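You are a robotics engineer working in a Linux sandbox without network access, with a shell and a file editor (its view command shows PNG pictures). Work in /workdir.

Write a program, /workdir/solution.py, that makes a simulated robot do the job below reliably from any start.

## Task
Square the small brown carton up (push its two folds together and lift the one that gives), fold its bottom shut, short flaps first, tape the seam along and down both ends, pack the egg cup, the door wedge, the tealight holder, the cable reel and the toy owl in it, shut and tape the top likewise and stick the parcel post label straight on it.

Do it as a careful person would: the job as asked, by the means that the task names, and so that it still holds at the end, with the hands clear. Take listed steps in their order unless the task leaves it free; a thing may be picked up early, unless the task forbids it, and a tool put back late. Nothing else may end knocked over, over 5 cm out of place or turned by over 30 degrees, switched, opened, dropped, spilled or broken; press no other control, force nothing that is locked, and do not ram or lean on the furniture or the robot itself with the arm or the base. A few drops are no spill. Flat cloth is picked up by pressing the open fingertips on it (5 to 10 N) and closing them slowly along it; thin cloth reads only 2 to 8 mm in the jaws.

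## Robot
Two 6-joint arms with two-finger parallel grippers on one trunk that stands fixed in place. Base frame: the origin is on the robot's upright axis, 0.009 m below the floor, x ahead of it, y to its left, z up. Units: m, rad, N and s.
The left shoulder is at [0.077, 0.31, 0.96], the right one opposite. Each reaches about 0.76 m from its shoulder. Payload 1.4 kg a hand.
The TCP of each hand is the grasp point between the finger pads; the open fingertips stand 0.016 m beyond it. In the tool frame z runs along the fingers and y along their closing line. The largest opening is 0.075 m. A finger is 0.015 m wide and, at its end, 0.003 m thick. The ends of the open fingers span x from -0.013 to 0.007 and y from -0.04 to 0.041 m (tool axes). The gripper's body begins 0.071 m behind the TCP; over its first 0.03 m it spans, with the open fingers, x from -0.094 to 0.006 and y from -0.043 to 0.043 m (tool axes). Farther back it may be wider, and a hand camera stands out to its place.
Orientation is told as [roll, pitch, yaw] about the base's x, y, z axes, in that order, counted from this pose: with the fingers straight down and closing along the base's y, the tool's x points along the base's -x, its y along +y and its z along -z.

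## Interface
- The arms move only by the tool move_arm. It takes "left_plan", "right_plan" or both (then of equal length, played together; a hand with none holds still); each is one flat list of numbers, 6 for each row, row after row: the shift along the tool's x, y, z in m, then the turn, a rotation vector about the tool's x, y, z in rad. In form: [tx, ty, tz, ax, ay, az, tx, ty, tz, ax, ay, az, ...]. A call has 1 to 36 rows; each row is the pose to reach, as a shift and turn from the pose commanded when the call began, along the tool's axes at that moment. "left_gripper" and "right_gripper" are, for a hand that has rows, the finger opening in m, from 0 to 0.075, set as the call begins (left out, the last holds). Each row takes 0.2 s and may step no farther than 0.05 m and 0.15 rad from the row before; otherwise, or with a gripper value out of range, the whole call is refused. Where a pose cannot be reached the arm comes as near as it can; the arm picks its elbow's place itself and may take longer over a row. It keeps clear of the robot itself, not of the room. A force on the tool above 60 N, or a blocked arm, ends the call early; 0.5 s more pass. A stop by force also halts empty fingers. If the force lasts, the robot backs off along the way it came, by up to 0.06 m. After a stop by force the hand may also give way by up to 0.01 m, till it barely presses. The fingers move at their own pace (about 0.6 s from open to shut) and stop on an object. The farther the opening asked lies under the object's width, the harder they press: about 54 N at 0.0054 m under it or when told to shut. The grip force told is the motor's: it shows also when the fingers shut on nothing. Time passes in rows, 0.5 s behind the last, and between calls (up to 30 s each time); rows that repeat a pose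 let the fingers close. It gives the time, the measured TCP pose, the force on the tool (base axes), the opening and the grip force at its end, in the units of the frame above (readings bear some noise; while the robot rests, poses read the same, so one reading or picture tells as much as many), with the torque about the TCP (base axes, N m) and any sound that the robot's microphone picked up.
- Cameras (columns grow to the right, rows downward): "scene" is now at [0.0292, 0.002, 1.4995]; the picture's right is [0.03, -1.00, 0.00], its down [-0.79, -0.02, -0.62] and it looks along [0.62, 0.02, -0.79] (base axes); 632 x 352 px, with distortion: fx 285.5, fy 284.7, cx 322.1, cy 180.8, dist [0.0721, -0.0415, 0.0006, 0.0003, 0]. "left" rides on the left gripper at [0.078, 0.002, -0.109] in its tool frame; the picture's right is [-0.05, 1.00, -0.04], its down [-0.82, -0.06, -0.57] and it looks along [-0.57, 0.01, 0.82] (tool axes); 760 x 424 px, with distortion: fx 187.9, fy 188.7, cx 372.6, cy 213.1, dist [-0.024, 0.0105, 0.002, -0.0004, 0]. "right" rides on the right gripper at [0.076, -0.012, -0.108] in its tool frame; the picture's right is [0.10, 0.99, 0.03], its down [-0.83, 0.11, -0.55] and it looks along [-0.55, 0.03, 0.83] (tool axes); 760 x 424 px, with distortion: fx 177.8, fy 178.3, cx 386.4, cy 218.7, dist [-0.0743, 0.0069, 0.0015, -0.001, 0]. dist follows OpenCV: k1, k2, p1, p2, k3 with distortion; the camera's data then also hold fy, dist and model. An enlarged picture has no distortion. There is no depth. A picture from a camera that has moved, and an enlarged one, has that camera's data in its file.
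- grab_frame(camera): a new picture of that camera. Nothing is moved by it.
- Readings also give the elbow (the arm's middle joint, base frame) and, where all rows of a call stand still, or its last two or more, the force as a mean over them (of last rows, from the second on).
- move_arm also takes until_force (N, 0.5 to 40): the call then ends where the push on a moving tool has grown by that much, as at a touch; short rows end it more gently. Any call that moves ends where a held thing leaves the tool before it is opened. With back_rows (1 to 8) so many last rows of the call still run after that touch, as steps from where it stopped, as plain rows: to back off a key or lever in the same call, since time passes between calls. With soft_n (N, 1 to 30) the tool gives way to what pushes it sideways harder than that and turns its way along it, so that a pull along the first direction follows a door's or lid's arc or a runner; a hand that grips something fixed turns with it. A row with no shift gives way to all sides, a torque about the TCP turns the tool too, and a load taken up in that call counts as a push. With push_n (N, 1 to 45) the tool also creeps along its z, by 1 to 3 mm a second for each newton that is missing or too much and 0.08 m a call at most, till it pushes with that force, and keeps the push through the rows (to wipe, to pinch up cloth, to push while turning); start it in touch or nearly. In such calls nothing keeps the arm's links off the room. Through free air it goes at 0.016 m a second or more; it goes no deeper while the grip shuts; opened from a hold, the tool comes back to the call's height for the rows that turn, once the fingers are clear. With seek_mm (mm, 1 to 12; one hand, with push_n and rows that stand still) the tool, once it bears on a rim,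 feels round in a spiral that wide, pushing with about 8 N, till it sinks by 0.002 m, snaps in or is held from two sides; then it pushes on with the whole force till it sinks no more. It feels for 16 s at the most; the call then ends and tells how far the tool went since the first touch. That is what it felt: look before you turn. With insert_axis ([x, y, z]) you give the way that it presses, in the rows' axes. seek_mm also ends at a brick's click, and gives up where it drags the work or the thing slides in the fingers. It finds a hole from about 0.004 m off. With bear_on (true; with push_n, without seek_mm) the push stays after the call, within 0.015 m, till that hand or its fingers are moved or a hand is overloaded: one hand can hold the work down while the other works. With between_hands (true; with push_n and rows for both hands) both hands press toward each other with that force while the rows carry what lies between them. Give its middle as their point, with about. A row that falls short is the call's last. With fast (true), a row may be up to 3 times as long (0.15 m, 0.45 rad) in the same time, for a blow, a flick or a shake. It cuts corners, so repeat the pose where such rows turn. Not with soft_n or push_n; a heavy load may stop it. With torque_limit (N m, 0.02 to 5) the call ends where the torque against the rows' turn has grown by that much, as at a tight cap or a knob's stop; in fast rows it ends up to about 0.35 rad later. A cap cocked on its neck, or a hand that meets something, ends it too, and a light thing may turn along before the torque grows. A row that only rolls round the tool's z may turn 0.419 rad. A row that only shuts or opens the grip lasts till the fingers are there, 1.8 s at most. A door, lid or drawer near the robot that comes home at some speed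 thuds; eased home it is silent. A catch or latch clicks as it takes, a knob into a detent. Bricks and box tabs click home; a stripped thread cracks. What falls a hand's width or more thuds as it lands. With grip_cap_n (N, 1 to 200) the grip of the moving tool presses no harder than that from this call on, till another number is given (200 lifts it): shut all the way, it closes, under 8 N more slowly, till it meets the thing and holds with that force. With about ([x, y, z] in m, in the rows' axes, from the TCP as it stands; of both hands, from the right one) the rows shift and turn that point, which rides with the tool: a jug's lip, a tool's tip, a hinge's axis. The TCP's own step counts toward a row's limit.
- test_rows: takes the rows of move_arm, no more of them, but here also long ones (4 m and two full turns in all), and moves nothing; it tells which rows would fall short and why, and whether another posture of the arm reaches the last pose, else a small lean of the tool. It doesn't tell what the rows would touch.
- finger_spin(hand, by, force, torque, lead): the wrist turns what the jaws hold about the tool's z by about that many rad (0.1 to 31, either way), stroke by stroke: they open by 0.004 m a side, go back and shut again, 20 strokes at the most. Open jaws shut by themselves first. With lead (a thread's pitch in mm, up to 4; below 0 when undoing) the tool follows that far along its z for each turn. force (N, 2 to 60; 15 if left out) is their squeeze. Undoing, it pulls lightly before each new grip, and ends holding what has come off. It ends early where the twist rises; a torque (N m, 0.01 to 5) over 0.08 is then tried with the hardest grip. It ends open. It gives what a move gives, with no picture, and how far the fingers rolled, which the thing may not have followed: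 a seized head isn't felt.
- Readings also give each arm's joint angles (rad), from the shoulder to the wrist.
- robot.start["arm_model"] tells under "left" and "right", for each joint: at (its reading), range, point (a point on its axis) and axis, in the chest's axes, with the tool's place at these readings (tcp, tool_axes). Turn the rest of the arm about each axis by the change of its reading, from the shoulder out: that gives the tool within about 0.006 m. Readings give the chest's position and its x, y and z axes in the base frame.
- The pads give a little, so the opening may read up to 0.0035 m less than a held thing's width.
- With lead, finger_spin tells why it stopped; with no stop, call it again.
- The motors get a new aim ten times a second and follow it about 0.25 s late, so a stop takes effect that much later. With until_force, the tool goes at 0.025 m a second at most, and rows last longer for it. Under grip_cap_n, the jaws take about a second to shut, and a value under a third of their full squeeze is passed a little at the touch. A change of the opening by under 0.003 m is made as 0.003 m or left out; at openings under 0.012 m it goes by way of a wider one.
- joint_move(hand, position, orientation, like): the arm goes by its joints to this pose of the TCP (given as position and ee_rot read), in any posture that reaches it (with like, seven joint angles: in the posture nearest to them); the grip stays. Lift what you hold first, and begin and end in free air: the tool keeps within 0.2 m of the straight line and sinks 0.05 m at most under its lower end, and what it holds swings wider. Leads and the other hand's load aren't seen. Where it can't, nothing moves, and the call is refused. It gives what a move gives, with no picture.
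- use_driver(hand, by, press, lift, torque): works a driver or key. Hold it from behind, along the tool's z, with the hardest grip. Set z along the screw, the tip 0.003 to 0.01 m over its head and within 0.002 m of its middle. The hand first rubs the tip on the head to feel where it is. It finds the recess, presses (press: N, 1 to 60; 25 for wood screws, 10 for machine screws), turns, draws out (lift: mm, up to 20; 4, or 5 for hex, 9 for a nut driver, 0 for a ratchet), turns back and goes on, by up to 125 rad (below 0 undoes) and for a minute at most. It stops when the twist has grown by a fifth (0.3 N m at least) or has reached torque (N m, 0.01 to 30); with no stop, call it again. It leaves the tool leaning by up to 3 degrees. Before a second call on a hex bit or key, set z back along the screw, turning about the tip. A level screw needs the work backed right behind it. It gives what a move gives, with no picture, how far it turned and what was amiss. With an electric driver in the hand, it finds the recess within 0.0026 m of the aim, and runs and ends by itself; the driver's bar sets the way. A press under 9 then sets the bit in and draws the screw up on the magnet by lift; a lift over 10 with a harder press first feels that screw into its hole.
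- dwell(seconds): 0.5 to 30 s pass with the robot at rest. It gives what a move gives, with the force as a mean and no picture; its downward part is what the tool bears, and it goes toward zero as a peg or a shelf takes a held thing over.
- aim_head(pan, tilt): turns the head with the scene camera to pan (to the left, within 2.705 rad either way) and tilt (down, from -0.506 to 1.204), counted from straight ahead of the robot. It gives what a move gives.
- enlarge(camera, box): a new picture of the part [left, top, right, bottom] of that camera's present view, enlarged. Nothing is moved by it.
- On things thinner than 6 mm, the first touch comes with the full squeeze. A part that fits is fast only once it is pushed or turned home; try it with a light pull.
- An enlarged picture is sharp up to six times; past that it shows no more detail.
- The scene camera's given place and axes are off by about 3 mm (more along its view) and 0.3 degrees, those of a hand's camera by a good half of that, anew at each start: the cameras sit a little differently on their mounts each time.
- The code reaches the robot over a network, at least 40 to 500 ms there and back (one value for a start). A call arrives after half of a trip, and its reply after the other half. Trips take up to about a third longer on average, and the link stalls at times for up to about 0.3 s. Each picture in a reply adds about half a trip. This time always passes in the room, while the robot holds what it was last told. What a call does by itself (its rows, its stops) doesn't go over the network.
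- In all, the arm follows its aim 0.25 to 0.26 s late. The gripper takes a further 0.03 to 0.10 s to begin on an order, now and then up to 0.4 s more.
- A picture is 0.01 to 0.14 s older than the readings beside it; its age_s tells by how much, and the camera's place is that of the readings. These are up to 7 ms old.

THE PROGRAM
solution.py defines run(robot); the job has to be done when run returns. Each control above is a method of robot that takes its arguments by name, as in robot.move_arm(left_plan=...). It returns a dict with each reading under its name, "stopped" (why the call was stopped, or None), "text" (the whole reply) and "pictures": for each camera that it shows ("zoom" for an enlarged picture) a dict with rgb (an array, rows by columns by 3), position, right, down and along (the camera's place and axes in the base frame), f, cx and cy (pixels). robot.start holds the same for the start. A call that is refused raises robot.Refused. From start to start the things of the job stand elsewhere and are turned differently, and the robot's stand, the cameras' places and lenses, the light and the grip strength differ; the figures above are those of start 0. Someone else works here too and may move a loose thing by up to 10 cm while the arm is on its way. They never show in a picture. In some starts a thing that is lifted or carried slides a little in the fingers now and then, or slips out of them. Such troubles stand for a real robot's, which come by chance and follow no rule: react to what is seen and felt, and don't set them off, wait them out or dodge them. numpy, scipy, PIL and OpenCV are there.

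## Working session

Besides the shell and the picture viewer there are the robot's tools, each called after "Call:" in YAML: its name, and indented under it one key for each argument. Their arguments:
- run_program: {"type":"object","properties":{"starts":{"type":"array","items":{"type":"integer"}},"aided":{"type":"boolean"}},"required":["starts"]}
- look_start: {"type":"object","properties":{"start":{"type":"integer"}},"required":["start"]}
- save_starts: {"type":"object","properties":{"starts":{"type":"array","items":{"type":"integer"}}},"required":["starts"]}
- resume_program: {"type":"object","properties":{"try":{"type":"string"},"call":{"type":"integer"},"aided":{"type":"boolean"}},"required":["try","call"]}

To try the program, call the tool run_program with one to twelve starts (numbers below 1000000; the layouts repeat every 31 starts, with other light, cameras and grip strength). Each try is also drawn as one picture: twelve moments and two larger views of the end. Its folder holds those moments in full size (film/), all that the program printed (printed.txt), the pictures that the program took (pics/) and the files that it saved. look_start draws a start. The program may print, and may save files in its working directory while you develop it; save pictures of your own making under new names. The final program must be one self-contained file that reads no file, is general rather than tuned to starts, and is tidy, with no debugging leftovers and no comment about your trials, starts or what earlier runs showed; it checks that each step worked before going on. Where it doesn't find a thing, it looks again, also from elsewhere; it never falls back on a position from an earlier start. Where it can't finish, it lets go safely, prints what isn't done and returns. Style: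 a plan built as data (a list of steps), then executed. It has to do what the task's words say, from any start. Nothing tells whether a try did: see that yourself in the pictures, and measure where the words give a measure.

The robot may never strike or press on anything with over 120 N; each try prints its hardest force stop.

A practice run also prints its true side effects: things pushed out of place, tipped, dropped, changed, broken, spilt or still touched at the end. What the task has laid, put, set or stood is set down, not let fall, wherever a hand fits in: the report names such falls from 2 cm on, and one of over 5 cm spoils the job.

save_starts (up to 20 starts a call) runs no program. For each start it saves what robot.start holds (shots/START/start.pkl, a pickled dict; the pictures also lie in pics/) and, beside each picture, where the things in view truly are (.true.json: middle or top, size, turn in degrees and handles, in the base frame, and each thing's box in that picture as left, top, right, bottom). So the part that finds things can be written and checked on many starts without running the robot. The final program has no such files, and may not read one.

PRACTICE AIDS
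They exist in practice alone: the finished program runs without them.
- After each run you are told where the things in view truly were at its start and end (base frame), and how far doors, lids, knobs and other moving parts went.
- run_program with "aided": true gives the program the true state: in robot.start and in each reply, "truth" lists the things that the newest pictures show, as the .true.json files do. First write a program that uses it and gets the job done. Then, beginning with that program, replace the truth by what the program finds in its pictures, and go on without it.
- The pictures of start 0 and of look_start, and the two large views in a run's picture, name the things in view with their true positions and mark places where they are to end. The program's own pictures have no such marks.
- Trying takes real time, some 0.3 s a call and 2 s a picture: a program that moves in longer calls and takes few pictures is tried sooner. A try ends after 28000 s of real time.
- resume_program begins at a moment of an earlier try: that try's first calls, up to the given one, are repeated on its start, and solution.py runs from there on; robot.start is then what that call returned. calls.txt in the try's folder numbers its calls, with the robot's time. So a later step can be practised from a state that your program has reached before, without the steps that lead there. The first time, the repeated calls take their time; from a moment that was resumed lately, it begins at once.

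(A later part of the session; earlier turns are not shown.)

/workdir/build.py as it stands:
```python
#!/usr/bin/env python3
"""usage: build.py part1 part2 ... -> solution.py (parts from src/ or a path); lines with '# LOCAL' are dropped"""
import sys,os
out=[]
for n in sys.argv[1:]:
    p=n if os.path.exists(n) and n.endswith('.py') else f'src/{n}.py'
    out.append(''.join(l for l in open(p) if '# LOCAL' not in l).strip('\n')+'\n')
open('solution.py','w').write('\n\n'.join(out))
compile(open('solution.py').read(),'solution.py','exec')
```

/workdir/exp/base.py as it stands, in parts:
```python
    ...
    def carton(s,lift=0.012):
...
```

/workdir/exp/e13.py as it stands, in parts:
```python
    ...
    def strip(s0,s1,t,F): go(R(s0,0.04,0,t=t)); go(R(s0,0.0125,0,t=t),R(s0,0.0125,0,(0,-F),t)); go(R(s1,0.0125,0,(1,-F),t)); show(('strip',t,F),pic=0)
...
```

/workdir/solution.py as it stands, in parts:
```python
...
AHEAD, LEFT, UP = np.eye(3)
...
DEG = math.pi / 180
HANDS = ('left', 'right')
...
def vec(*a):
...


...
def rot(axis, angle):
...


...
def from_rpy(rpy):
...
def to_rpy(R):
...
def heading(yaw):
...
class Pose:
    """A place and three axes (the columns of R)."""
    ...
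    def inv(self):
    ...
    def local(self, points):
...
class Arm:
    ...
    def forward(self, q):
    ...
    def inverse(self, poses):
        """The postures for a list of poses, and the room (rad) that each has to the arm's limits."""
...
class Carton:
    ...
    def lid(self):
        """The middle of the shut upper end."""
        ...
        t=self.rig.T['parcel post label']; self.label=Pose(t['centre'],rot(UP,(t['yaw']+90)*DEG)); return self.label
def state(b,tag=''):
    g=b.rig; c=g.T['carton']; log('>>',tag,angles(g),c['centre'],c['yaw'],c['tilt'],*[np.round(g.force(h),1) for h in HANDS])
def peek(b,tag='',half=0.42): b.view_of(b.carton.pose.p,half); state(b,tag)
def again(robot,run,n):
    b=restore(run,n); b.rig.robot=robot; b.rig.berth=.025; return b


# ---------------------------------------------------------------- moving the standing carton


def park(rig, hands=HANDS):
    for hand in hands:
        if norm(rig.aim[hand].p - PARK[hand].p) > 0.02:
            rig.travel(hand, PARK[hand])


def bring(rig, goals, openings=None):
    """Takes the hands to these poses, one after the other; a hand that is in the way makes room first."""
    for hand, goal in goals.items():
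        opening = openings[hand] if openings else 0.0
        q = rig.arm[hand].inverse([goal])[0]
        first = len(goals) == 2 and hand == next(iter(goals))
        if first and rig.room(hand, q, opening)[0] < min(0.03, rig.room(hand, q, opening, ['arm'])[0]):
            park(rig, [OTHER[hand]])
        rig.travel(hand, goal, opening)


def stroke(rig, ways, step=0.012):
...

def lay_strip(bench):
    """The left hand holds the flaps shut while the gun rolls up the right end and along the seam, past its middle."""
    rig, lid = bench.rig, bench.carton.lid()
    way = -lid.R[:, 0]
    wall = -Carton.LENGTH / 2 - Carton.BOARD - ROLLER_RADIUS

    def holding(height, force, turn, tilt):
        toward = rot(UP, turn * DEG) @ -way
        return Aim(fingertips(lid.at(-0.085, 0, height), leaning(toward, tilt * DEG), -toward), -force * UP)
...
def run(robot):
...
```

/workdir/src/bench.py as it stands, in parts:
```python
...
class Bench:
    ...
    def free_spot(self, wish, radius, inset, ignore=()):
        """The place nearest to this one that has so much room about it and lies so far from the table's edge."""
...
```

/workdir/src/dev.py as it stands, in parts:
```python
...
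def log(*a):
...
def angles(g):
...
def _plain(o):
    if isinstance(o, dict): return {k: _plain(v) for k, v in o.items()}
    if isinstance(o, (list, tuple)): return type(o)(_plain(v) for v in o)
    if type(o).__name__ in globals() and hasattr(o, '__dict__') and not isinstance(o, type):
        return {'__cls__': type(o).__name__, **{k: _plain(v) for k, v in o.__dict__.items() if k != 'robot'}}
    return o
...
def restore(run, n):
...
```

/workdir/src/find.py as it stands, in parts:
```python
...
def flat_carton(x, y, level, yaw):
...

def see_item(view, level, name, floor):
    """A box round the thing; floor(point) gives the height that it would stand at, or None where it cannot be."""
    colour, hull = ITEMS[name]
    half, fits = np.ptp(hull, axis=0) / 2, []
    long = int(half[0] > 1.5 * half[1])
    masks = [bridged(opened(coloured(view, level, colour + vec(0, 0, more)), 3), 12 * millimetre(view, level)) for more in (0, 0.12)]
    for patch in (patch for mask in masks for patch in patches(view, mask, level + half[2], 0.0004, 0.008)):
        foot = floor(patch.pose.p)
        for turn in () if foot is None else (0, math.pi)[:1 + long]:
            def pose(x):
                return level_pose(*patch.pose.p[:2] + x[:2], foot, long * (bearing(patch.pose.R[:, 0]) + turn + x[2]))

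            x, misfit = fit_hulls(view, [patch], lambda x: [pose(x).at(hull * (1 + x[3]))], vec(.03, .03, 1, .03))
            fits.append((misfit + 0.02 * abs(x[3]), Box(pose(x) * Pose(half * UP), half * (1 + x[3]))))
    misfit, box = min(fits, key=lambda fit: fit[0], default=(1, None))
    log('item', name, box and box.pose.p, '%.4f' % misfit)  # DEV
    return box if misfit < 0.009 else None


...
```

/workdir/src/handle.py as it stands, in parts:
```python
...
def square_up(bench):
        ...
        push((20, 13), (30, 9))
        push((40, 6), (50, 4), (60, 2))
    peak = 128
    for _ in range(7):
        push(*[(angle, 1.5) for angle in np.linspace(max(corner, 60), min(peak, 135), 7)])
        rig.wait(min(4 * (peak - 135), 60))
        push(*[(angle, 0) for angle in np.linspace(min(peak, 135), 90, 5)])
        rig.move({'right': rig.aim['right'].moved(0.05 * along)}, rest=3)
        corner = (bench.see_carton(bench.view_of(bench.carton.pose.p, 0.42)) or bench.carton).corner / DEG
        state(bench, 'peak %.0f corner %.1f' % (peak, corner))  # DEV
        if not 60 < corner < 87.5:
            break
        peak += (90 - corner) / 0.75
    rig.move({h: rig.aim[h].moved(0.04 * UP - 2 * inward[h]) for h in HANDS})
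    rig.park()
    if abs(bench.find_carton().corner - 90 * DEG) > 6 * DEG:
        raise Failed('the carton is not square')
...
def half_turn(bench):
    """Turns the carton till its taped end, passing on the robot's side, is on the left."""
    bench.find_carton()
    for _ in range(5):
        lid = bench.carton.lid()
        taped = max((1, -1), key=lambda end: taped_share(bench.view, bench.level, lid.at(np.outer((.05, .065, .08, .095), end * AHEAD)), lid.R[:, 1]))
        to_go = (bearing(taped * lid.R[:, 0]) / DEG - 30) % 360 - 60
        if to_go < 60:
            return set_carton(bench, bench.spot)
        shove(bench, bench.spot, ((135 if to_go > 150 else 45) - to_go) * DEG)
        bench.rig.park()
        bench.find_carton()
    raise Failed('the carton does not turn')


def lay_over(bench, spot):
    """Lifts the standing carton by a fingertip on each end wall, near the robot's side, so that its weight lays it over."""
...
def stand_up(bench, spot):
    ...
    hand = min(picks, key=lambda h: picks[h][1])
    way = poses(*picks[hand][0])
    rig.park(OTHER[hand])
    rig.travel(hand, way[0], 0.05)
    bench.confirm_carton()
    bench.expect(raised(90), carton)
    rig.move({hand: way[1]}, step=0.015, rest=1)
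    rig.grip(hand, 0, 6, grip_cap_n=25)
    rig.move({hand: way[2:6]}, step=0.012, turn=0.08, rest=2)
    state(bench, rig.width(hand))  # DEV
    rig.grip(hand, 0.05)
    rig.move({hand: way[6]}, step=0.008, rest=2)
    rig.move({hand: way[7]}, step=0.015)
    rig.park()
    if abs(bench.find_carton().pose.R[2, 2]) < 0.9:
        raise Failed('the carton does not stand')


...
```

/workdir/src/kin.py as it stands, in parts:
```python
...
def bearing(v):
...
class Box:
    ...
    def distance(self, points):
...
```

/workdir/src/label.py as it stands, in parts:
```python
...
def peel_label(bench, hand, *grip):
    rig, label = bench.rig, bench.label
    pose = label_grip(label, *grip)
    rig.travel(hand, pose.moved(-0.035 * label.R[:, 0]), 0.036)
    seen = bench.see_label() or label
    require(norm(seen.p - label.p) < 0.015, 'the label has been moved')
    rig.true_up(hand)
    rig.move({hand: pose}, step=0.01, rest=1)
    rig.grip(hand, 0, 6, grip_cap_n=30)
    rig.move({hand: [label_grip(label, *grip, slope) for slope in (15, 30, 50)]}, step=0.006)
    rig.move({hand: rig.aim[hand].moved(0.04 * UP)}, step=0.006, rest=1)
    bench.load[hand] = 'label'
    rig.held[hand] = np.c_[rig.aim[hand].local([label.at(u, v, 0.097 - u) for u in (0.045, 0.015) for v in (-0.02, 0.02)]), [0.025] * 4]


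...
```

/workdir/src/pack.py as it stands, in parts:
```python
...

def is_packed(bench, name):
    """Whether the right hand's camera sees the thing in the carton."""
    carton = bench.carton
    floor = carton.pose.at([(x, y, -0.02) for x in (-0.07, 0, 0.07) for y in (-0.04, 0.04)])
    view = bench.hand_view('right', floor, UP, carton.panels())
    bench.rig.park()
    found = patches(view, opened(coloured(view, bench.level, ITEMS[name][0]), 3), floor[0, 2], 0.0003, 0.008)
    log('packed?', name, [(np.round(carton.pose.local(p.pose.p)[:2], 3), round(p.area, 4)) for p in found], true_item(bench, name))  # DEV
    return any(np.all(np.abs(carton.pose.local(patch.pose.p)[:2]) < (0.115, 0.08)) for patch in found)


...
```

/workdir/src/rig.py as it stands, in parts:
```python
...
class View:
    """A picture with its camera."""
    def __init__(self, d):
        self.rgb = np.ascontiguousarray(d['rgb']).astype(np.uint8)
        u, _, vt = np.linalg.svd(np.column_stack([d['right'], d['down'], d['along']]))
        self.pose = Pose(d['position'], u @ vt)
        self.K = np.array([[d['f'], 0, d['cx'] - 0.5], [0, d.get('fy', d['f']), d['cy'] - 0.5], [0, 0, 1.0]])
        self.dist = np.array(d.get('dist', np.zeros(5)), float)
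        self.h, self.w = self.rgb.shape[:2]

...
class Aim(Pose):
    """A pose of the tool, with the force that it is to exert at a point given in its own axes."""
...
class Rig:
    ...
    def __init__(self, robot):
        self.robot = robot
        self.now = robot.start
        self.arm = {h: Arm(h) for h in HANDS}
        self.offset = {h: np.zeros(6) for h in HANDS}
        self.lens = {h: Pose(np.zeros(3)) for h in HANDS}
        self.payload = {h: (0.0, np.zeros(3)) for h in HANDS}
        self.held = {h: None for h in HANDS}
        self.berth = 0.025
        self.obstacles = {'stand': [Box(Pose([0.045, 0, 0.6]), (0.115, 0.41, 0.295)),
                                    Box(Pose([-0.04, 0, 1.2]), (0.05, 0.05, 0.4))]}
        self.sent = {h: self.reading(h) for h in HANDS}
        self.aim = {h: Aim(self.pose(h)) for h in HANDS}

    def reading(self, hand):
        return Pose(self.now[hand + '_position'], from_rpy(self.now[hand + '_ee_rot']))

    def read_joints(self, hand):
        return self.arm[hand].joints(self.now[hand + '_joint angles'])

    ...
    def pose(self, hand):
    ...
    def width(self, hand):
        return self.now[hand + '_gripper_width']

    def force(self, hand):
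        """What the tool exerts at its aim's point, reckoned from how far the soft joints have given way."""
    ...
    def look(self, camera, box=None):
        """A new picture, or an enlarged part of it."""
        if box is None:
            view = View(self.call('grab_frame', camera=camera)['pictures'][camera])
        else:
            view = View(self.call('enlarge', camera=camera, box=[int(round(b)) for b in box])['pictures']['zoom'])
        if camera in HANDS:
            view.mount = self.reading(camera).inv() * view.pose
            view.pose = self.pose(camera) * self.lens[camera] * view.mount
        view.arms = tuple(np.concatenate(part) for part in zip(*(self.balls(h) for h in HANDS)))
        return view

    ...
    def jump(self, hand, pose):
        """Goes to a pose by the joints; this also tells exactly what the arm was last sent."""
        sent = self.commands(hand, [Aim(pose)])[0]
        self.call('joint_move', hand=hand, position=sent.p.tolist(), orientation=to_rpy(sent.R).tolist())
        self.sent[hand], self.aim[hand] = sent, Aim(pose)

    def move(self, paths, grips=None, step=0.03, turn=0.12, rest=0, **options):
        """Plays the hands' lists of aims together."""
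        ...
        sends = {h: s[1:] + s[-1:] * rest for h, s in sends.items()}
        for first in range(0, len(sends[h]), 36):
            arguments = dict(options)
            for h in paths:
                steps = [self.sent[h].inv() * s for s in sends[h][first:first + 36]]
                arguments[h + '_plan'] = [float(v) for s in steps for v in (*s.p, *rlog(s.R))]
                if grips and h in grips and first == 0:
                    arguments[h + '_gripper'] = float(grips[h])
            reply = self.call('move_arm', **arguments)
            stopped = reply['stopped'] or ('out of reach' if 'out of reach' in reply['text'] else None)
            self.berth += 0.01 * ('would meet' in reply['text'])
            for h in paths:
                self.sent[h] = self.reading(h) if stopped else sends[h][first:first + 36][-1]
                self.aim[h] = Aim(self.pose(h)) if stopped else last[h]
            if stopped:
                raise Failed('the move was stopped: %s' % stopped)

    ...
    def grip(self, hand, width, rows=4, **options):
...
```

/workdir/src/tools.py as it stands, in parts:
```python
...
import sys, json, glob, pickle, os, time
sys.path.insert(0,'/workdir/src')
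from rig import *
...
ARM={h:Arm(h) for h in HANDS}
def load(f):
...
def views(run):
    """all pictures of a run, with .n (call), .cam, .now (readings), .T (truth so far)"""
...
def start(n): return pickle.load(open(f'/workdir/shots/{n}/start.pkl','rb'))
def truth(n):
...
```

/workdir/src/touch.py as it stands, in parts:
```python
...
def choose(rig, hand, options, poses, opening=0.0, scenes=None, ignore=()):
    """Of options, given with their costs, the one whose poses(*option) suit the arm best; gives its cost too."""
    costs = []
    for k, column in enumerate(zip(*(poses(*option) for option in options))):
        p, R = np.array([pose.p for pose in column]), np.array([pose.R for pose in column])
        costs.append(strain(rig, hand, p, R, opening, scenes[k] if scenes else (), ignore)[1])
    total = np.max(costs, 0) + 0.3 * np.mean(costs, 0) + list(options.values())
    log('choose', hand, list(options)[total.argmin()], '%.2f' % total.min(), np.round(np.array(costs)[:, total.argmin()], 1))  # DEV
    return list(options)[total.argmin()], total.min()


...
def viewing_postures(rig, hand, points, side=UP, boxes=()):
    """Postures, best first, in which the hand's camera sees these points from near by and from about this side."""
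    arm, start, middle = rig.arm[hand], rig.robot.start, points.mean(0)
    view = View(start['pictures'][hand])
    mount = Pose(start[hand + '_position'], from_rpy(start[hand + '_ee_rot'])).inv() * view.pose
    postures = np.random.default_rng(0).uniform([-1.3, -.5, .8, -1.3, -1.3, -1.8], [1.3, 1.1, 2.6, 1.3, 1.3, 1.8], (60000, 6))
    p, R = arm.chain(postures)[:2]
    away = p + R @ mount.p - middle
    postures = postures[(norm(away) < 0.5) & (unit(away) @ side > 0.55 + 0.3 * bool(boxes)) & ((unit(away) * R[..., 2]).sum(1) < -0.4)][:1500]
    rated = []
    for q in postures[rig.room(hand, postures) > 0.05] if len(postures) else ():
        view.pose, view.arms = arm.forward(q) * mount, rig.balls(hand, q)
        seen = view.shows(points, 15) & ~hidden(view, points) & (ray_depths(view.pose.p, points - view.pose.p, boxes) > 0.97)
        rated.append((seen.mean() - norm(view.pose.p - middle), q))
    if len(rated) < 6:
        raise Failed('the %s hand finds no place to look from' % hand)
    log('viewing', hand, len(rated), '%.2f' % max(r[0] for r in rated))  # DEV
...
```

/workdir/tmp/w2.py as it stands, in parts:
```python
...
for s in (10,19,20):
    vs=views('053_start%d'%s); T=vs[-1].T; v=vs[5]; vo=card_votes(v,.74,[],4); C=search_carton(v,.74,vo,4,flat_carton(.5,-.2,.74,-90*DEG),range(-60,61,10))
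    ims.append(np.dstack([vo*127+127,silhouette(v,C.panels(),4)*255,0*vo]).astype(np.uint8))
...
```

```bash
cd /workdir && python3 - <<'E'
def sub(f,a,b,n=1):
    s=open(f).read(); assert a in s,(f,a); open(f,'w').write(s.replace(a,b) if n==0 else s.replace(a,b,n))
sub('src/handle.py','''    rig.move({hand: way[2:6]}, step=0.012, turn=0.08, rest=2)
    state(bench, rig.width(hand))  # DEV
    rig.grip(hand, 0.05)
''','''    try:
        rig.move({hand: way[2:6]}, step=0.012, turn=0.08, rest=2)
        state(bench, rig.width(hand))  # DEV
    finally:
        rig.grip(hand, 0.05)
''')
sub('src/dev.py',"if k != 'robot'}}","if k not in ('robot','rgb','shades','warm')}}")
sub('src/dev.py',"if isinstance(o, dict): return {k: _plain(v) for k, v in o.items()}","if isinstance(o, dict): return {k: _plain(v) for k, v in o.items() if k != 'pictures'}")
open('src/dev.py','a').write('''def state(b,tag=''):
    g=b.rig; c=g.T.get('carton'); log('>>',tag,*[np.round(g.force(h),1) for h in HANDS],*((c['centre'],c['yaw'],c['tilt'],angles(g)) if c else ()))
def compare(b,first=False):
    g=b.rig; t=g.T.get('carton'); c=b.carton
    if not t: return
    if first: g.bias=c.pose.p-(vec(*t['centre'])+0.075*heading(t['yaw']*DEG)+[0,0,.0043]); log('bias',np.round(g.bias*1000,1))
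    else: log('  true',np.round((c.pose.p-g.bias-t['centre'])*1000),t['yaw'],t['tilt'],angles(g))
def true_item(b,name):
    t=b.rig.T.get(name); return t and (np.round(b.carton.pose.local(t['centre']+b.rig.bias),3),t['tilt'])
def begin_step(b,name):
    log('=====',name,'attempt',b.attempt,'call',getattr(b.rig,'n',0),'t',b.rig.now['clock'],'cpu %.0f'%time.process_time())
    if b.attempt==0 and hasattr(b.rig,'n') and name!='let go':
        b.index+=1; pickle.dump(_plain(b),open('ck_%d.pkl'%b.rig.n,'wb'))
    if b.index>=STOP or b.fails>=FAILS: raise SystemExit
def failed_step(b,trouble):
    log('XXXXX',trouble,'call',b.rig.n); b.fails+=1
    if b.carton: b.view_of(b.carton.pose.p,.42); state(b)
_require=require
def require(ok,trouble):
    if not ok and any(s in trouble for s in SOFT): log('SOFT',trouble)
    else: _require(ok,trouble)
def dev_begin(b,plan):
    b.index=b.fails=0
    if RESUME:
        robot=b.rig.robot; b=restore(*RESUME); b.rig.robot=robot; del plan[:b.index]; b.index-=1; b.fails=0
    return b
''')
sub('src/touch.py','''    arm, start, middle = rig.arm[hand], rig.robot.start, points.mean(0)
    view = View(start['pictures'][hand])
    mount = Pose(start[hand + '_position'], from_rpy(start[hand + '_ee_rot'])).inv() * view.pose
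''','''    arm, view, middle = rig.arm[hand], rig.camera[hand], points.mean(0)
''')
sub('src/touch.py','R @ mount.p','R @ view.mount.p')
sub('src/touch.py','* mount, rig','* view.mount, rig')
sub('src/rig.py','''        self.aim = {h: Aim(self.pose(h)) for h in HANDS}
''','''        self.aim = {h: Aim(self.pose(h)) for h in HANDS}
        self.camera = {h: View(self.now['pictures'][h]) for h in HANDS}
        for hand, view in self.camera.items():
            view.mount = self.reading(hand).inv() * view.pose
''')
E
cat > mk <<'E'
#!/usr/bin/env python3
"""mk [final] [STOP=n] [FAILS=n] [SOFT=a,b] [RESUME=run:call] [EXTRA=exp/x.py] -> solution.py"""
import sys,re
o=dict(a.split('=',1) for a in sys.argv[1:] if '=' in a); final='final' in sys.argv
parts=['head','kin','rig','see','find','touch','bench']+([] if final else ['dev'])+['handle','fold','carry','tape','pack','label','main']
out=[]
for n in parts:
    out.append(''.join(l for l in open(f'/workdir/src/{n}.py') if '# LOCAL' not in l and not(final and '# DEV' in l)).strip('\n')+'\n')
s=out[0]+'\n\n'.join(out[1:])
if not final:
    r=o.get('RESUME'); r=r and (r.split(':')[0],int(r.split(':')[1]))
    s+='\nSTOP,FAILS,SOFT,RESUME=%s,%s,%r,%r\n'%(o.get('STOP',99),o.get('FAILS',99),[x for x in o.get('SOFT','').split(',') if x],r)
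    s+='_run=run\ndef run(robot):\n    try: _run(robot)\n    except SystemExit: pass\n    except Exception:\n        import traceback; log(traceback.format_exc()); raise\n'
    if 'EXTRA' in o: s+=open(o['EXTRA']).read()
open('/workdir/solution.py','w').write(s); compile(s,'solution.py','exec')
E
rm build.py
cat > src/head.py <<'E'
"""Squares a flat carton up, shuts and tapes its bottom, packs it, shuts and tapes its top and labels it."""
E
cat > src/fake.py <<'E'
"""dry run of solution.py (dev build) with a kinematic stand-in: python3 src/fake.py START  (survey pictures of run 053, or checkpoint of RESUME)"""
import sys,os,runpy,pickle,glob,time,copy
sys.path.insert(0,'/workdir/src')
from tools import *
S=sys.argv[1]
class Fake:
    class Refused(Exception): pass
    def __init__(s):
        s.start=start(int(S)%31); s.now=dict(s.start,truth=[],text='clock',stopped=None,pictures={})
    def put(s,h,p):
        q=ARM[h].inverse([p])[0][0]; d=ARM[h].side
        s.now[h+'_position']=list(p.p); s.now[h+'_ee_rot']=list(to_rpy(p.R)); s.now[h+'_joint angles']=[d*q[0],q[1],0,q[2],q[3],math.pi/2-d*q[4],-d*q[5]]
    def __getattr__(s,name):
        def f(**k):
            if name in('grab_frame','enlarge'): return dict(text='',pictures={'zoom' if name=='enlarge' else k['camera']:s.start['pictures'][k['camera']]})
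            rig=sys._getframe(1).f_locals['self']; s.now=dict(rig.now,truth=[],text='clock',stopped=None,pictures={})
            if name=='joint_move': s.put(k['hand'],Pose(k['position'],from_rpy(k['orientation'])))
            if name=='dwell': s.now['clock']+=k['seconds']
            if name=='move_arm':
                fr=sys._getframe(1); st={}
                while fr: st[fr.f_code.co_name]=fr; fr=fr.f_back
                for h in HANDS:
                    if h+'_plan' in k:
                        a=rig.arm[h]; s.put(h,ARM[h].forward(a.inverse([st['move'].f_locals['last'][h]])[0][0]-rig.offset[h])); n=len(k[h+'_plan'])/30
                        if h+'_gripper' in k: s.now[h+'_gripper_width']=k[h+'_gripper'] or (st['take_up'].f_locals['width'] if 'take_up' in st else 0)
                s.now['clock']=round(s.now['clock']+n+.7,1)
            return s.now
        return f
os.makedirs('/workdir/tmp/fake'+S,exist_ok=True); os.chdir('/workdir/tmp/fake'+S)
G=runpy.run_path('/workdir/solution.py'); g=G['run'].__globals__; B=g['Bench']; W={'taped':-LEFT}
vs=None if g['RESUME'] else views('053_start'+S)
_look=g['Rig'].look
g['Rig'].look=lambda r,c,box=None: vs[0] if c=='scene' and vs else _look(r,c)
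def view_of(b,p,half): W['b']=b; b.view=vs[{.8:5,.42:1,.3:2,.22:3,.35:4}.get(half,1)] if vs else 1; return b.view
B.view_of=view_of
def stub(name,f):
    real=g[name]; g[name]=lambda *a,**k: real(*a,**k) if W['b'].index==0 else f(W['b'],*a,**k)
stub('see_carton',lambda b,*a: b.shapes[0]); stub('see_gun',lambda b,*a: b.gun); stub('see_item',lambda b,v,l,n,f: b.items[n])
stub('see_label',lambda b,v,l,h,*a: b.carton.lid() if a else None if 'label' in b.load.values() else b.label)
g['fit_arm']=lambda *a:(np.zeros(15),1); g['compare']=lambda *a:0; g['true_item']=lambda *a:0
g['taped_share']=lambda v,l,p,a: 1.0*((p.mean(0)-W['b'].carton.pose.p)@W['taped']>0)
def wrapf(name,f):
    real=g[name]
    def w(*a,**k): r=real(*a,**k); x=f(*a,**k); return r if x is None else x
    g[name]=w
wrapf('shove',lambda b,s,t: W.update(taped=rot(UP,t)@W['taped'])); wrapf('lay_strip',lambda b: W.update(taped=b.carton.pose.R[:,0])); wrapf('is_packed',lambda *a: True)
r=Fake(); t=time.time(); G['run'](r); print(S,'sim %.0f s, cpu %.0f s'%(r.now['clock'],time.time()-t))
E
./mk FAILS=1 && python3 src/fake.py 24 2>&1 | tail -12; grep -v '^#[0-9]* [a-z_]* t=\|^     [lr] \|^>>' tmp/fake24/log.txt | cut -c1-200 | tail -50
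```

```text
The parcel is packed, taped and labelled.
24 sim 1661 s, cpu 48 s
choose right (36,) 0.50 [0.1 0.  0. ]
choose right (32, 0, 1, 0) 0.42 [0. 0. 0.]
label plan (np.float64(0.6919484509962687), 'right', (1, 0), 36, (32, 180, -1, 0))
choose left (4,) 1300.04 [1000. 1000. 1000.]
choose left (22, 0, -1, 0) 0.72 [0.2 0.2 0.4]
choose left (12,) 1103.46 [  16.3   17.2 1000. ]
choose left (22, 0, -1, 0) 1300.22 [1000. 1000. 1000.]
choose left (4,) 1300.04 [1000. 1000. 1000.]
choose left (22, 0, -1, 0) 0.32 [0.  0.1 0. ]
choose left (28,) 3.22 [2.5 0.8 0.7]
choose left (22, 0, -1, 0) 1300.22 [1000. 1000. 1000.]
choose left (4,) 1300.04 [1000. 1000. 1000.]
choose left (32, 0, 1, 0) 0.54 [0.1 0.1 0.1]
choose left (12,) 20.48 [16.9 16.8  1.1]
choose left (22, 0, -1, 0) 0.22 [0. 0. 0.]
choose left (28,) 4.18 [3.3 1.6 0.6]
choose left (22, 0, -1, 0) 0.22 [0. 0. 0.]
choose left (4,) 1300.04 [1000. 1000. 1000.]
choose left (22, 0, 1, 0) 0.32 [0. 0. 0.]
choose left (28,) 0.84 [0.5 0.3 0.3]
choose left (22, 0, -1, 0) 1300.22 [1000. 1000. 1000.]
choose left (4,) 1300.04 [1000. 1000. 1000.]
choose left (22, 0, 1, 0) 0.32 [0. 0. 0.]
choose right (36,) 0.36 [0. 0. 0.]
choose right (32, 180, -1, 0) 0.33 [0. 0. 0.]
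choose right (36,) 0.36 [0. 0. 0.]
choose right (22, 180, 1, 0) 0.32 [0. 0. 0.]
choose right (36,) 0.36 [0. 0. 0.]
choose right (32, 0, -1, 0) 1200.39 [1000.     0.7 1000. ]
choose right (36,) 1.15 [0.7 0.3 0.2]
choose right (22, 180, 1, 0) 0.32 [0. 0. 0.]
choose right (28,) 0.31 [0. 0. 0.]
choose right (22, 0, -1, 0) 15.70 [ 0.9  8.  13.3]
choose right (36,) 0.56 [0.2 0.  0. ]
choose right (22, 0, -1, 0) 1300.22 [1000. 1000. 1000.]
choose right (36,) 0.41 [0. 0. 0.]
choose right (22, 0, -1, 0) 1300.22 [1000. 1000. 1000.]
choose right (36,) 0.77 [0.4 0.  0. ]
choose right (42, 0, -1, 0) 1100.55 [1000.     0.1    1.2]
choose right (28,) 0.56 [0.  0.  0.2]
choose right (22, 0, -1, 0) 1300.22 [1000. 1000. 1000.]
choose right (36,) 0.50 [0.1 0.  0. ]
choose right (32, 0, 1, 0) 0.42 [0. 0. 0.]
label plan (np.float64(0.6919484509962687), 'right', (1, 0), 36, (32, 180, -1, 0))
steer 0.1 l 0,0,0,0,0
label on lid [0.0000 0.0000 0.0000 | 180.0 0.0 180.0]
===== put the tape gun back attempt 0 call 519 t 1636.3 cpu 49
choose right (10,) 0.00 [0. 0. 0. 0.]
hover tape gun [0. 0. 0.] 0.0
take right tape gun 0.023 0.0230 [0. 0. 0.]
```

```bash
cd /workdir && python3 - <<'E'
def sub(f,a,b,n=1):
    s=open(f).read(); assert a in s,(f,a); open(f,'w').write(s.replace(a,b) if n==0 else s.replace(a,b,n))
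sub('src/touch.py',"    log('choose', hand, list(options)[total.argmin()], '%.2f' % total.min(), np.round(np.array(costs)[:, total.argmin()], 1))  # DEV",
"    log_choice(hand, list(options)[total.argmin()], total.min(), np.array(costs)[:, total.argmin()])  # DEV")
open('src/dev.py','a').write('''def log_choice(hand,o,cost,costs):
    import sys; f=sys._getframe(2); n=f.f_code.co_name
    if n!='plan_label' and f.f_back.f_code.co_name not in('pass_over','<dictcomp>'): log('choose',n,hand[0],np.round(o,2).tolist(),'%.2f'%cost,np.round(costs,1) if cost>1 else '')
''')
E
cat > sub.py <<'E'
def sub(f,a,b,n=1):
    f='/workdir/src/'+f+'.py'; s=open(f).read(); assert a in s,(f,a); open(f,'w').write(s.replace(a,b) if n==0 else s.replace(a,b,n))
E
cat > dry <<'E'
#!/bin/bash
# dry [starts]: kinematic dry runs of solution.py; lists costly choices and failures
export OMP_NUM_THREADS=1 OPENBLAS_NUM_THREADS=1
S=${@:-24 26 14 18 7 10 19 20 2 15 30}
echo $S | tr ' ' '\n' | xargs -P2 -I{} sh -c 'python3 /workdir/src/fake.py {} 2>&1 | tail -4 | cut -c1-150 > /workdir/tmp/dry{}.txt'
for s in $S; do tail -1 tmp/dry$s.txt; awk '/^=====/{step=$2" "$3" "$4" "$5} /^steer/{if($2>'${LIM:-12}')print "  ",step":",$0} /^choose/{if($0~/\] [0-9.]+ \[/)print "  ",$0} /^XXXXX|Error|^SOFT/{print "  ",step":",$0} /^table|^label plan|lay_gun_ready/{print "  ",$0}' tmp/fake$s/log.txt | tr -s ' ' | uniq | cut -c1-170; done
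E
chmod +x dry; ./mk FAILS=1; ./dry
```

```text
24 sim 1661 s, cpu 48 s
 table [0.1636 -0.8803 0.7435 | 180.0 0.0 172.6] spots [ 0.37 -0.19] [ 0.37 -0.31]
 choose lay_gun_ready r [0.36, -0.66, -130.0] 0.00 
 choose square_up l [40, 40] 3.20 [0.7 2.3]
 choose stand_up l [25, 65, 50, -1] 6.92 [5.9 1.8 0. 0. 0. 0. 0. 0.6]
 choose stand_up r [25, 70, 20, 1] 7.71 [6.9 0.4 0. 0. 0.2 0.1 0. 0.4]
 choose stand_up l [25, 60, 50, -1] 1076.11 [ 5.9 1.5 0. 0. 0.6 0.4 1000. 1000. ]
 choose stand_up r [25, 80, 20, 1] 7.15 [6.4 0.2 0. 0. 0. 0. 0. 0. ]
 choose grip_for_packing r [0, 0] 1300.00 [1000. 1000.]
 choose grip_for_packing r [0, 30] 1300.31 [1000. 1000.]
 choose grip_for_packing r [0, 32] 1300.00 [1000. 1000.]
 label plan (np.float64(0.6919484509962687), 'right', (1, 0), 36, (32, 180, -1, 0))
26 sim 1772 s, cpu 63 s
 table [0.2649 -0.9208 0.7458 | 180.0 0.0 174.6] spots [ 0.44 -0.19] [ 0.42 -0.31]
 choose lay_gun_ready r [0.44, -0.6, -122.0] 0.01 
 choose square_up r [20] 1.01 [0. 0.8 0. 0. 0. ]
 choose stand_up l [25, 65, 50, -1] 1075.76 [ 0.2 0. 0. 0. 0.1 0. 1000. 1000. ]
 choose stand_up l [25, 80, 40, -1] 1150.58 [ 0.3 0. 0. 0.6 1000. 1000. 1000. 1000. ]
 choose grip_for_packing r [75, 0] 1300.00 [1000. 1000.]
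 choose grip_for_packing r [0, 30] 1300.64 [1000. 1000.]
 choose pass_over l [180, 50, 150] 1.45 [0.2 0.4 0. 0. ]
 choose grip_for_packing r [0, 32] 1300.00 [1000. 1000.]
 choose grip_for_packing r [45, 22] 1300.00 [1000. 1000.]
 choose pass_over l [150, 50, 150] 1.85 [0. 0.5 0. 0. ]
 label plan (np.float64(1.2682109162549957), 'right', (-1, 0), 36, (22, 0, -1, 45))
 label plan (np.float64(2.870424361055512), 'right', (-1, 0), 36, (22, 0, -1, 0))
 stick the label on: steer 135.0 l 302,289,263,262,219
 stick the label on: XXXXX the left arm finds no free way call 556
14 sim 1759 s, cpu 50 s
 table [0.2023 -0.9615 0.7397 | 180.0 0.0 173.8] spots [ 0.39 -0.23] [ 0.37 -0.35]
 choose lay_gun_ready r [0.4, -0.64, -130.0] 0.00 
 choose stand_up l [25, 60, 50, -1] 1038.49 [ 3.6 0.6 0. 0. 0. 0. 0.9 1000. ]
 choose stand_up r [25, 70, 20, 1] 5.47 [4.7 0.1 0. 0. 0. 0. 0. 0.1]
 choose stand_up l [25, 80, 50, -1] 1150.83 [ 5.1 0.9 0. 0.2 1000. 1000. 1000. 1000. ]
 choose stand_up r [25, 80, 20, 1] 6.85 [6.1 0.9 0.3 0. 0. 0. 0. 0. ]
 choose grip_for_packing r [315, 0] 1.09 [0.3 0.9]
 choose grip_for_packing r [0, 30] 1300.00 [1000. 1000.]
 choose pass_over l [180, 50, 135] 1.93 [0.8 1.4 0. 0. ]
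 choose pass_over l [105, 50, 150] 1.60 [0.6 1.1 0. 0. ]
 choose grip_for_packing r [210, 32] 1.11 [0.5 0.9]
 choose grip_for_packing r [240, 22] 1.60 [0.5 1.1]
 label plan (np.float64(0.7133333333333333), 'right', (1, -20), 36, (22, 180, -1, 0))
18 sim 1659 s, cpu 48 s
 table [0.1502 -0.8495 0.7441 | -180.0 0.0 175.0] spots [ 0.37 -0.19] [ 0.37 -0.31]
 choose lay_gun_ready r [0.34, -0.66, -130.0] 0.00 
 choose square_up l [0, 40] 4.48 [0.2 3.9]
 choose stand_up l [25, 65, 50, -1] 6.74 [5.7 1.7 0. 0. 0. 0. 0. 0.6]
 choose stand_up r [25, 70, 20, 1] 7.52 [6.7 0.4 0. 0. 0.2 0.1 0. 0.5]
 choose stand_up l [25, 60, 50, -1] 1076.10 [ 5.7 1.4 0. 0. 0.6 0.4 1000. 1000. ]
 choose stand_up r [25, 80, 20, 1] 7.01 [6.3 0.2 0. 0. 0. 0. 0. 0. ]
 choose grip_for_packing r [60, 0] 1300.31 [1000. 1000.]
 choose grip_for_packing r [75, 22] 1300.00 [1000. 1000.]
 label plan (np.float64(0.47527227470153854), 'left', (-1, -20), 12, (22, 0, -1, 0))
7 sim 1711 s, cpu 50 s
 table [0.1601 -0.8800 0.7347 | 180.0 0.0 173.8] spots [ 0.37 -0.19] [ 0.37 -0.31]
 choose lay_gun_ready r [0.36, -0.66, -130.0] 0.00 
 choose square_up l [40, 40] 1.30 [0. 0.8]
 choose stand_up l [25, 70, 50, -1] 10.50 [9.3 3.2 0. 0. 0. 0. 0.1 1. ]
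 choose stand_up r [25, 70, 10, 1] 8.39 [7.6 1.3 0. 0. 0. 0. 0. 0. ]
 choose stand_up l [25, 60, 50, -1] 1076.27 [ 9.3 2.6 0. 0. 0.4 0.3 1000. 1000. ]
 choose stand_up r [25, 80, 10, 1] 8.37 [7.6 1.5 0.3 0. 0. 0. 0. 0. ]
 choose grip_for_packing r [0, 0] 1300.00 [1000. 1000.]
 choose grip_for_packing r [0, 30] 1300.21 [1000. 1000.]
 choose grip_for_packing r [0, 32] 1300.00 [1000. 1000.]
 label plan (np.float64(1.340123431655806), 'left', (-1, -40), 28, (22, 0, -1, 30))
 label plan (np.float64(0.8228695779728556), 'left', (-1, -40), 28, (22, 0, -1, 0))
10 sim 1642 s, cpu 47 s
 table [0.1680 -0.9456 0.7381 | 180.0 0.0 173.8] spots [ 0.37 -0.19] [ 0.37 -0.31]
 choose lay_gun_ready r [0.36, -0.66, -130.0] 0.00 
 choose square_up l [0, 40] 3.70 [0. 3.2]
 choose stand_up l [25, 70, 50, -1] 9.02 [7.9 2.7 0. 0. 0. 0. 0.1 1.1]
 choose stand_up r [25, 70, 10, 1] 8.38 [7.6 1.1 0. 0. 0. 0. 0. 0. ]
 choose stand_up l [25, 60, 50, -1] 1076.21 [ 7.9 2.2 0. 0. 0.5 0.3 1000. 1000. ]
 choose stand_up r [25, 80, 10, 1] 7.25 [6.5 1.4 0.2 0. 0. 0. 0. 0. ]
 choose grip_for_packing r [0, 30] 1300.40 [1000. 1000.]
 choose grip_for_packing r [225, 32] 1.01 [0.2 0.5]
 label plan (np.float64(0.6810912691315699), 'right', (1, 0), 36, (32, 180, -1, 0))
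19 sim 1812 s, cpu 49 s
 table [0.3792 -0.9559 0.7356 | -180.0 0.0 -179.0] spots [ 0.47 -0.185] [ 0.465 -0.305]
 choose lay_gun_ready r [0.48, -0.58, -98.0] 1.10 [0.7 0.7 0.2 0.6]
 choose square_up r [60] 2.37 [0. 1.7 0. 0. 0. ]
 choose stand_up l [25, 65, 50, -1] 1075.77 [ 0. 0. 0. 0. 0.4 0.2 1000. 1000. ]
 choose stand_up l [25, 80, 40, -1] 1150.59 [ 0. 0. 0. 1. 1000. 1000. 1000. 1000.]
 choose grip_for_packing r [60, 0] 1300.00 [1000. 1000.]
 choose pass_over l [180, 50, 180] 1.96 [0.1 1.2 0. 0. ]
 choose grip_for_packing r [0, 30] 1300.15 [1000. 1000.]
 choose grip_for_packing r [60, 32] 1300.00 [1000. 1000.]
 choose grip_for_packing r [0, 32] 1300.00 [1000. 1000.]
 choose grip_for_packing r [0, 22] 1300.00 [1000. 1000.]
 label plan (np.float64(1.414633020610988), 'right', (1, 0), 36, (42, 180, -1, 0))
20 sim 1667 s, cpu 49 s
 table [0.1670 -0.8459 0.7443 | 180.0 0.0 175.4] spots [ 0.37 -0.19] [ 0.37 -0.31]
 choose lay_gun_ready r [0.36, -0.66, -130.0] 0.00 
 choose stand_up l [25, 65, 50, -1] 6.63 [5.6 1.7 0. 0. 0. 0. 0. 0.6]
 choose stand_up r [25, 70, 20, 1] 7.41 [6.6 0.4 0. 0. 0.3 0.1 0. 0.5]
 choose stand_up l [25, 60, 50, -1] 1076.10 [ 5.6 1.4 0. 0. 0.6 0.4 1000. 1000. ]
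 choose stand_up r [25, 80, 20, 1] 6.92 [6.2 0.2 0. 0. 0. 0. 0. 0. ]
 choose grip_for_packing r [60, 0] 1300.00 [1000. 1000.]
 choose grip_for_packing r [0, 30] 1301.00 [1000. 1000.]
 choose pass_over l [180, 20, 135] 1.05 [0. 0. 0. 0.]
 choose grip_for_packing r [225, 32] 1.18 [0.5 1. ]
 label plan (np.float64(1.1771776368671176), 'right', (1, -40), 4, (22, 180, 1, 0))
2 sim 1752 s, cpu 49 s
 table [0.2084 -0.7896 0.7385 | 180.0 0.0 177.8] spots [ 0.37 -0.19] [ 0.37 -0.31]
 choose lay_gun_ready r [0.4, -0.6, -130.0] 0.00 
 choose stand_up l [25, 70, 50, -1] 8.84 [7.7 2.7 0. 0. 0. 0. 0.1 1.2]
 choose stand_up r [25, 70, 10, 1] 8.38 [7.6 1.1 0. 0. 0. 0. 0. 0. ]
 choose stand_up l [25, 60, 50, -1] 1076.20 [ 7.7 2.2 0. 0. 0.5 0.3 1000. 1000. ]
 choose stand_up r [25, 80, 10, 1] 7.24 [6.5 1.3 0.2 0. 0. 0. 0. 0. ]
 choose grip_for_packing r [345, 0] 1150.19 [ 1.3 1000. ]
 choose grip_for_packing r [0, 30] 1300.00 [1000. 1000.]
 choose grip_for_packing r [240, 32] 2.13 [0.8 1. ]
 choose grip_for_packing r [240, 32] 1.22 [0.6 1. ]
 choose grip_for_packing r [270, 22] 1.27 [0.3 0.9]
 label plan (np.float64(0.6815302313411277), 'right', (1, 0), 36, (32, 180, -1, 0))
15 sim 1658 s, cpu 49 s
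 table [0.2297 -0.9839 0.7476 | -180.0 0.0 -179.0] spots [ 0.37 -0.195] [ 0.37 -0.315]
 choose lay_gun_ready r [0.38, -0.6, -122.0] 0.00 
 choose square_up l [40, 35] 10.15 [1.6 8.2]
 choose stand_up l [25, 65, 50, -1] 5.56 [4.6 1.2 0. 0. 0. 0. 0. 0.9]
 choose stand_up r [25, 80, 0, 1] 6.70 [6. 1.1 0. 0. 0.2 0.1 0. 1. ]
 choose stand_up l [25, 60, 50, -1] 1076.07 [ 4.6 1. 0. 0. 0.9 0.7 1000. 1000. ]
 choose stand_up r [25, 80, 20, 1] 5.92 [5.3 0.1 0. 0. 0. 0. 0. 0. ]
 choose grip_for_packing r [0, 0] 1300.00 [1000. 1000.]
 choose grip_for_packing r [0, 30] 1.38 [0.3 0. ]
 choose pass_over l [180, 20, 120] 1.05 [0. 0. 0. 0.]
 choose grip_for_packing r [75, 22] 1300.00 [1000. 1000.]
 label plan (np.float64(0.7448576789302251), 'right', (1, 0), 36, (32, 180, -1, 0))
30 sim 1774 s, cpu 46 s
 table [0.3619 -0.7984 0.7376 | -180.0 0.0 -175.8] spots [ 0.425 -0.19 ] [ 0.42 -0.295]
 choose lay_gun_ready r [0.48, -0.58, -106.0] 1.16 [0.1 0.1 0.1 0.5]
 choose stand_up l [25, 60, 50, -1] 1038.39 [ 1.9 0. 0. 0. 0. 0. 0.6 1000. ]
 choose stand_up l [25, 60, 50, -1] 1075.92 [ 1.8 0. 0. 0. 0.9 0.7 1000. 1000. ]
 choose grip_for_packing r [30, 0] 1300.00 [1000. 1000.]
 choose grip_for_packing r [0, 30] 1300.42 [1000. 1000.]
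 choose pass_over l [0, 40, 120] 1.72 [0.9 0.8 0. 0. ]
 choose grip_for_packing r [0, 32] 1300.00 [1000. 1000.]
 choose grip_for_packing r [15, 22] 1300.00 [1000. 1000.]
 label plan (np.float64(0.3933333333333333), 'right', (1, -20), 4, (22, 180, -1, 0))
```

```bash
cd /workdir && python3 - <<'E'
from sub import sub
sub('bench','''    def free_spot(self, wish, radius, inset, ignore=()):
        """The place nearest to this one that has so much room about it and lies so far from the table's edge."""
        steps = np.arange(-0.25, 0.25, 0.005)
        spots = np.array([(wish[0] + x, wish[1] + y, self.level + 0.012) for x in steps for y in steps])
        room = np.min([box.distance(spots) for name, boxes in self.rig.obstacles.items() if name not in ('table', *ignore) for box in boxes], 0)
''','''    def free_spot(self, wish, radius, inset, ignore=(), shape=((0, 0, 0),)):
        """The place nearest to this one that leaves so much room round a shape and lies so far from the table's edge."""
        steps = np.arange(-0.25, 0.25, 0.005)
        spots = np.array([(wish[0] + x, wish[1] + y, self.level + 0.012) for x in steps for y in steps])
        room = np.min([box.distance(spots[:, None] + shape).min(1) for name, boxes in self.rig.obstacles.items()
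                       if name not in ('table', *ignore) for box in boxes], 0)
''')
sub('bench','''    log('table', bench.table, 'spots', bench.spot, bench.packing_spot)  # DEV
''','''    opening = [(0.127, y, 0) for y in np.linspace(-0.26, 0.15, 7)] + [(x, 0.22, 0) for x in (-0.09, 0, 0.09)]
    bench.squaring_spot = bench.free_spot(vec(0.435, -0.19), 0.015, 0.09, ('carton', 'tape gun'), opening)
    log('table', bench.table, 'spots', bench.spot, bench.packing_spot, bench.squaring_spot)  # DEV
''')
sub('bench','self.tray = self.spot = self.packing_spot = None','self.tray = self.spot = self.packing_spot = self.squaring_spot = None')
sub('handle','flat_carton(bench.spot[0] + 0.01, bench.spot[1] - 0.075, bench.level, ACROSS)','flat_carton(*bench.squaring_spot - (0, 0.075), bench.level, ACROSS)')
sub('handle','lay_over(bench, 0.6 * bench.spot + 0.4 * bench.packing_spot + (0.01, 0))','lay_over(bench, vec(max(0.44, bench.spot[0]), bench.spot[1] - 0.06))')
sub('tape','bench.spot[1] - 0.26 - tail, 0.085)','bench.squaring_spot[1] - 0.26 - tail, 0.085) + abs(bearing(gun.R[:, 0]) + 2) / 10')
sub('label','''        options = {option: option[0] / 100 + (option[2] > 0) / 10 + (option[3] != 0) / 2
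                   for option in itertools.product((22, 32, 42), (0, 180), (-1, 1), turns)}
''','''        options = {(pitch, end, flap, turn): pitch / 100 + (flap > 0) / 10 + (turn != 0) * 5
                   for pitch, end, flap, turn in itertools.product((22, 32, 42), (0, 180), (-1, 1), turns)
                   if rig.arm[hand].side * heading(bearing(lid.R[:, 0]) + (turn + end) * DEG)[1] > -0.2}
''')
sub('fake','''vs=None if g['RESUME'] else views('053_start'+S)''','''vs=None if g['RESUME'] or not os.path.exists('/workdir/runs/053_start'+S) or S=='23' else views('053_start'+S)''')
sub('fake','''def stub(name,f):''','''if not vs and not g['RESUME']:
    T=truth(int(S)); lp=g['level_pose']; c=T['carton']; L=c['centre'][2]-.0018; p=vec(*c['centre'])+.075*heading(c['yaw']*DEG)
    box=lambda t,yaw=None: g['Box'](lp(*t['centre'],(t['yaw'] if yaw is None else yaw)*DEG),vec(*t['size'])/2)
    C=g['flat_carton'](*p[:2],L,c['yaw']*DEG); t=T['parcel post label']; _vo=B.view_of
    g.update(card_votes=lambda *a:0,search_carton=lambda *a:C,see_level=lambda *a:(L,C),see_gun=lambda *a:W['b'].table*lp(.17,.27,.029,-.2),
             see_label=lambda *a:lp(*t['centre'],(t['yaw']+90)*DEG),see_item=lambda v,l,n,f:box(T[n],None if n=='door wedge' else 0),see_tray=lambda *a:box(T['order tray']))
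def stub(name,f):''')
E
sed -i 's#/^choose/{if#/^choose/\&\&!/stand_up l|grip_for_packing/{if#; s#/^table|^label plan|lay_gun_ready/#/^table|^label plan/#; s#S=${@:-24 26 14 18 7 10 19 20 2 15 30}#S=${@:-$(seq 0 30)}#; s#| tr -s#| sed "s/np.float64(\\([0-9]*\\...\\)[0-9]*)/\\1/; s/\\(0\\.[0-9][0-9]\\)[0-9]*/\\1/g; s/| -*180.0 0.0//" | tr -s#' dry; ./mk FAILS=1; time ./dry 0 1 3 4 5 6 7 8 9 11 12 13 15 16 17 26
```

```text
TypeError: 'float' object is not subscriptable
 find the things attempt: TypeError: 'float' object is not subscriptable
TypeError: 'float' object is not subscriptable
 find the things attempt: TypeError: 'float' object is not subscriptable
TypeError: 'float' object is not subscriptable
 find the things attempt: TypeError: 'float' object is not subscriptable
TypeError: 'float' object is not subscriptable
 find the things attempt: TypeError: 'float' object is not subscriptable
TypeError: 'float' object is not subscriptable
 find the things attempt: TypeError: 'float' object is not subscriptable
TypeError: 'float' object is not subscriptable
 find the things attempt: TypeError: 'float' object is not subscriptable
7 sim 1690 s, cpu 44 s
 table [0.16 -0.88 0.73 173.8] spots [ 0.37 -0.19] [ 0.37 -0.31] [ 0.43 -0.2 ]
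 choose square_up l [0, 40] 1.28 [0. 1.1]
 choose stand_up r [25, 70, 20, 1] 1.14 [0.6 0. 0. 0. 0.1 0. 0. 0.3]
 choose stand_up r [25, 80, 20, 1] 1.16 [0.7 0.1 0. 0. 0. 0. 0. 0. ]
 label plan (3.70, 'left', (-1, -20), 36, (22, 0, -1, 0))
TypeError: 'float' object is not subscriptable
 find the things attempt: TypeError: 'float' object is not subscriptable
TypeError: 'float' object is not subscriptable
 find the things attempt: TypeError: 'float' object is not subscriptable
KeyError: 'carton'
TypeError: 'float' object is not subscriptable
 find the things attempt: TypeError: 'float' object is not subscriptable
TypeError: 'float' object is not subscriptable
 find the things attempt: TypeError: 'float' object is not subscriptable
15 sim 1663 s, cpu 46 s
 table [0.22 -0.98 0.74 -179.0] spots [ 0.37 -0.19] [ 0.37 -0.31] [ 0.45 -0.25]
 choose square_up l [0, 40] 1.42 [0.1 1.2]
 choose pass_over l [180, 20, 120] 1.05 [0. 0. 0. 0.]
 label plan (0.74, 'right', (1, 0), 36, (32, 180, -1, 0))
TypeError: 'float' object is not subscriptable
 find the things attempt: TypeError: 'float' object is not subscriptable
KeyError: 'carton'
26 sim 1806 s, cpu 49 s
 table [0.26 -0.92 0.74 174.6] spots [ 0.44 -0.19] [ 0.42 -0.31] [ 0.43 -0.19 ]
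 choose pass_over l [180, 50, 150] 1.45 [0.2 0.4 0. 0. ]
 choose pass_over l [150, 50, 150] 1.85 [0. 0.5 0. 0. ]
 label plan (1.87, 'right', (1, 0), 36, (42, 180, -1, 0))
real	1m38.660s
user	2m26.641s
sys	0m3.818s
```

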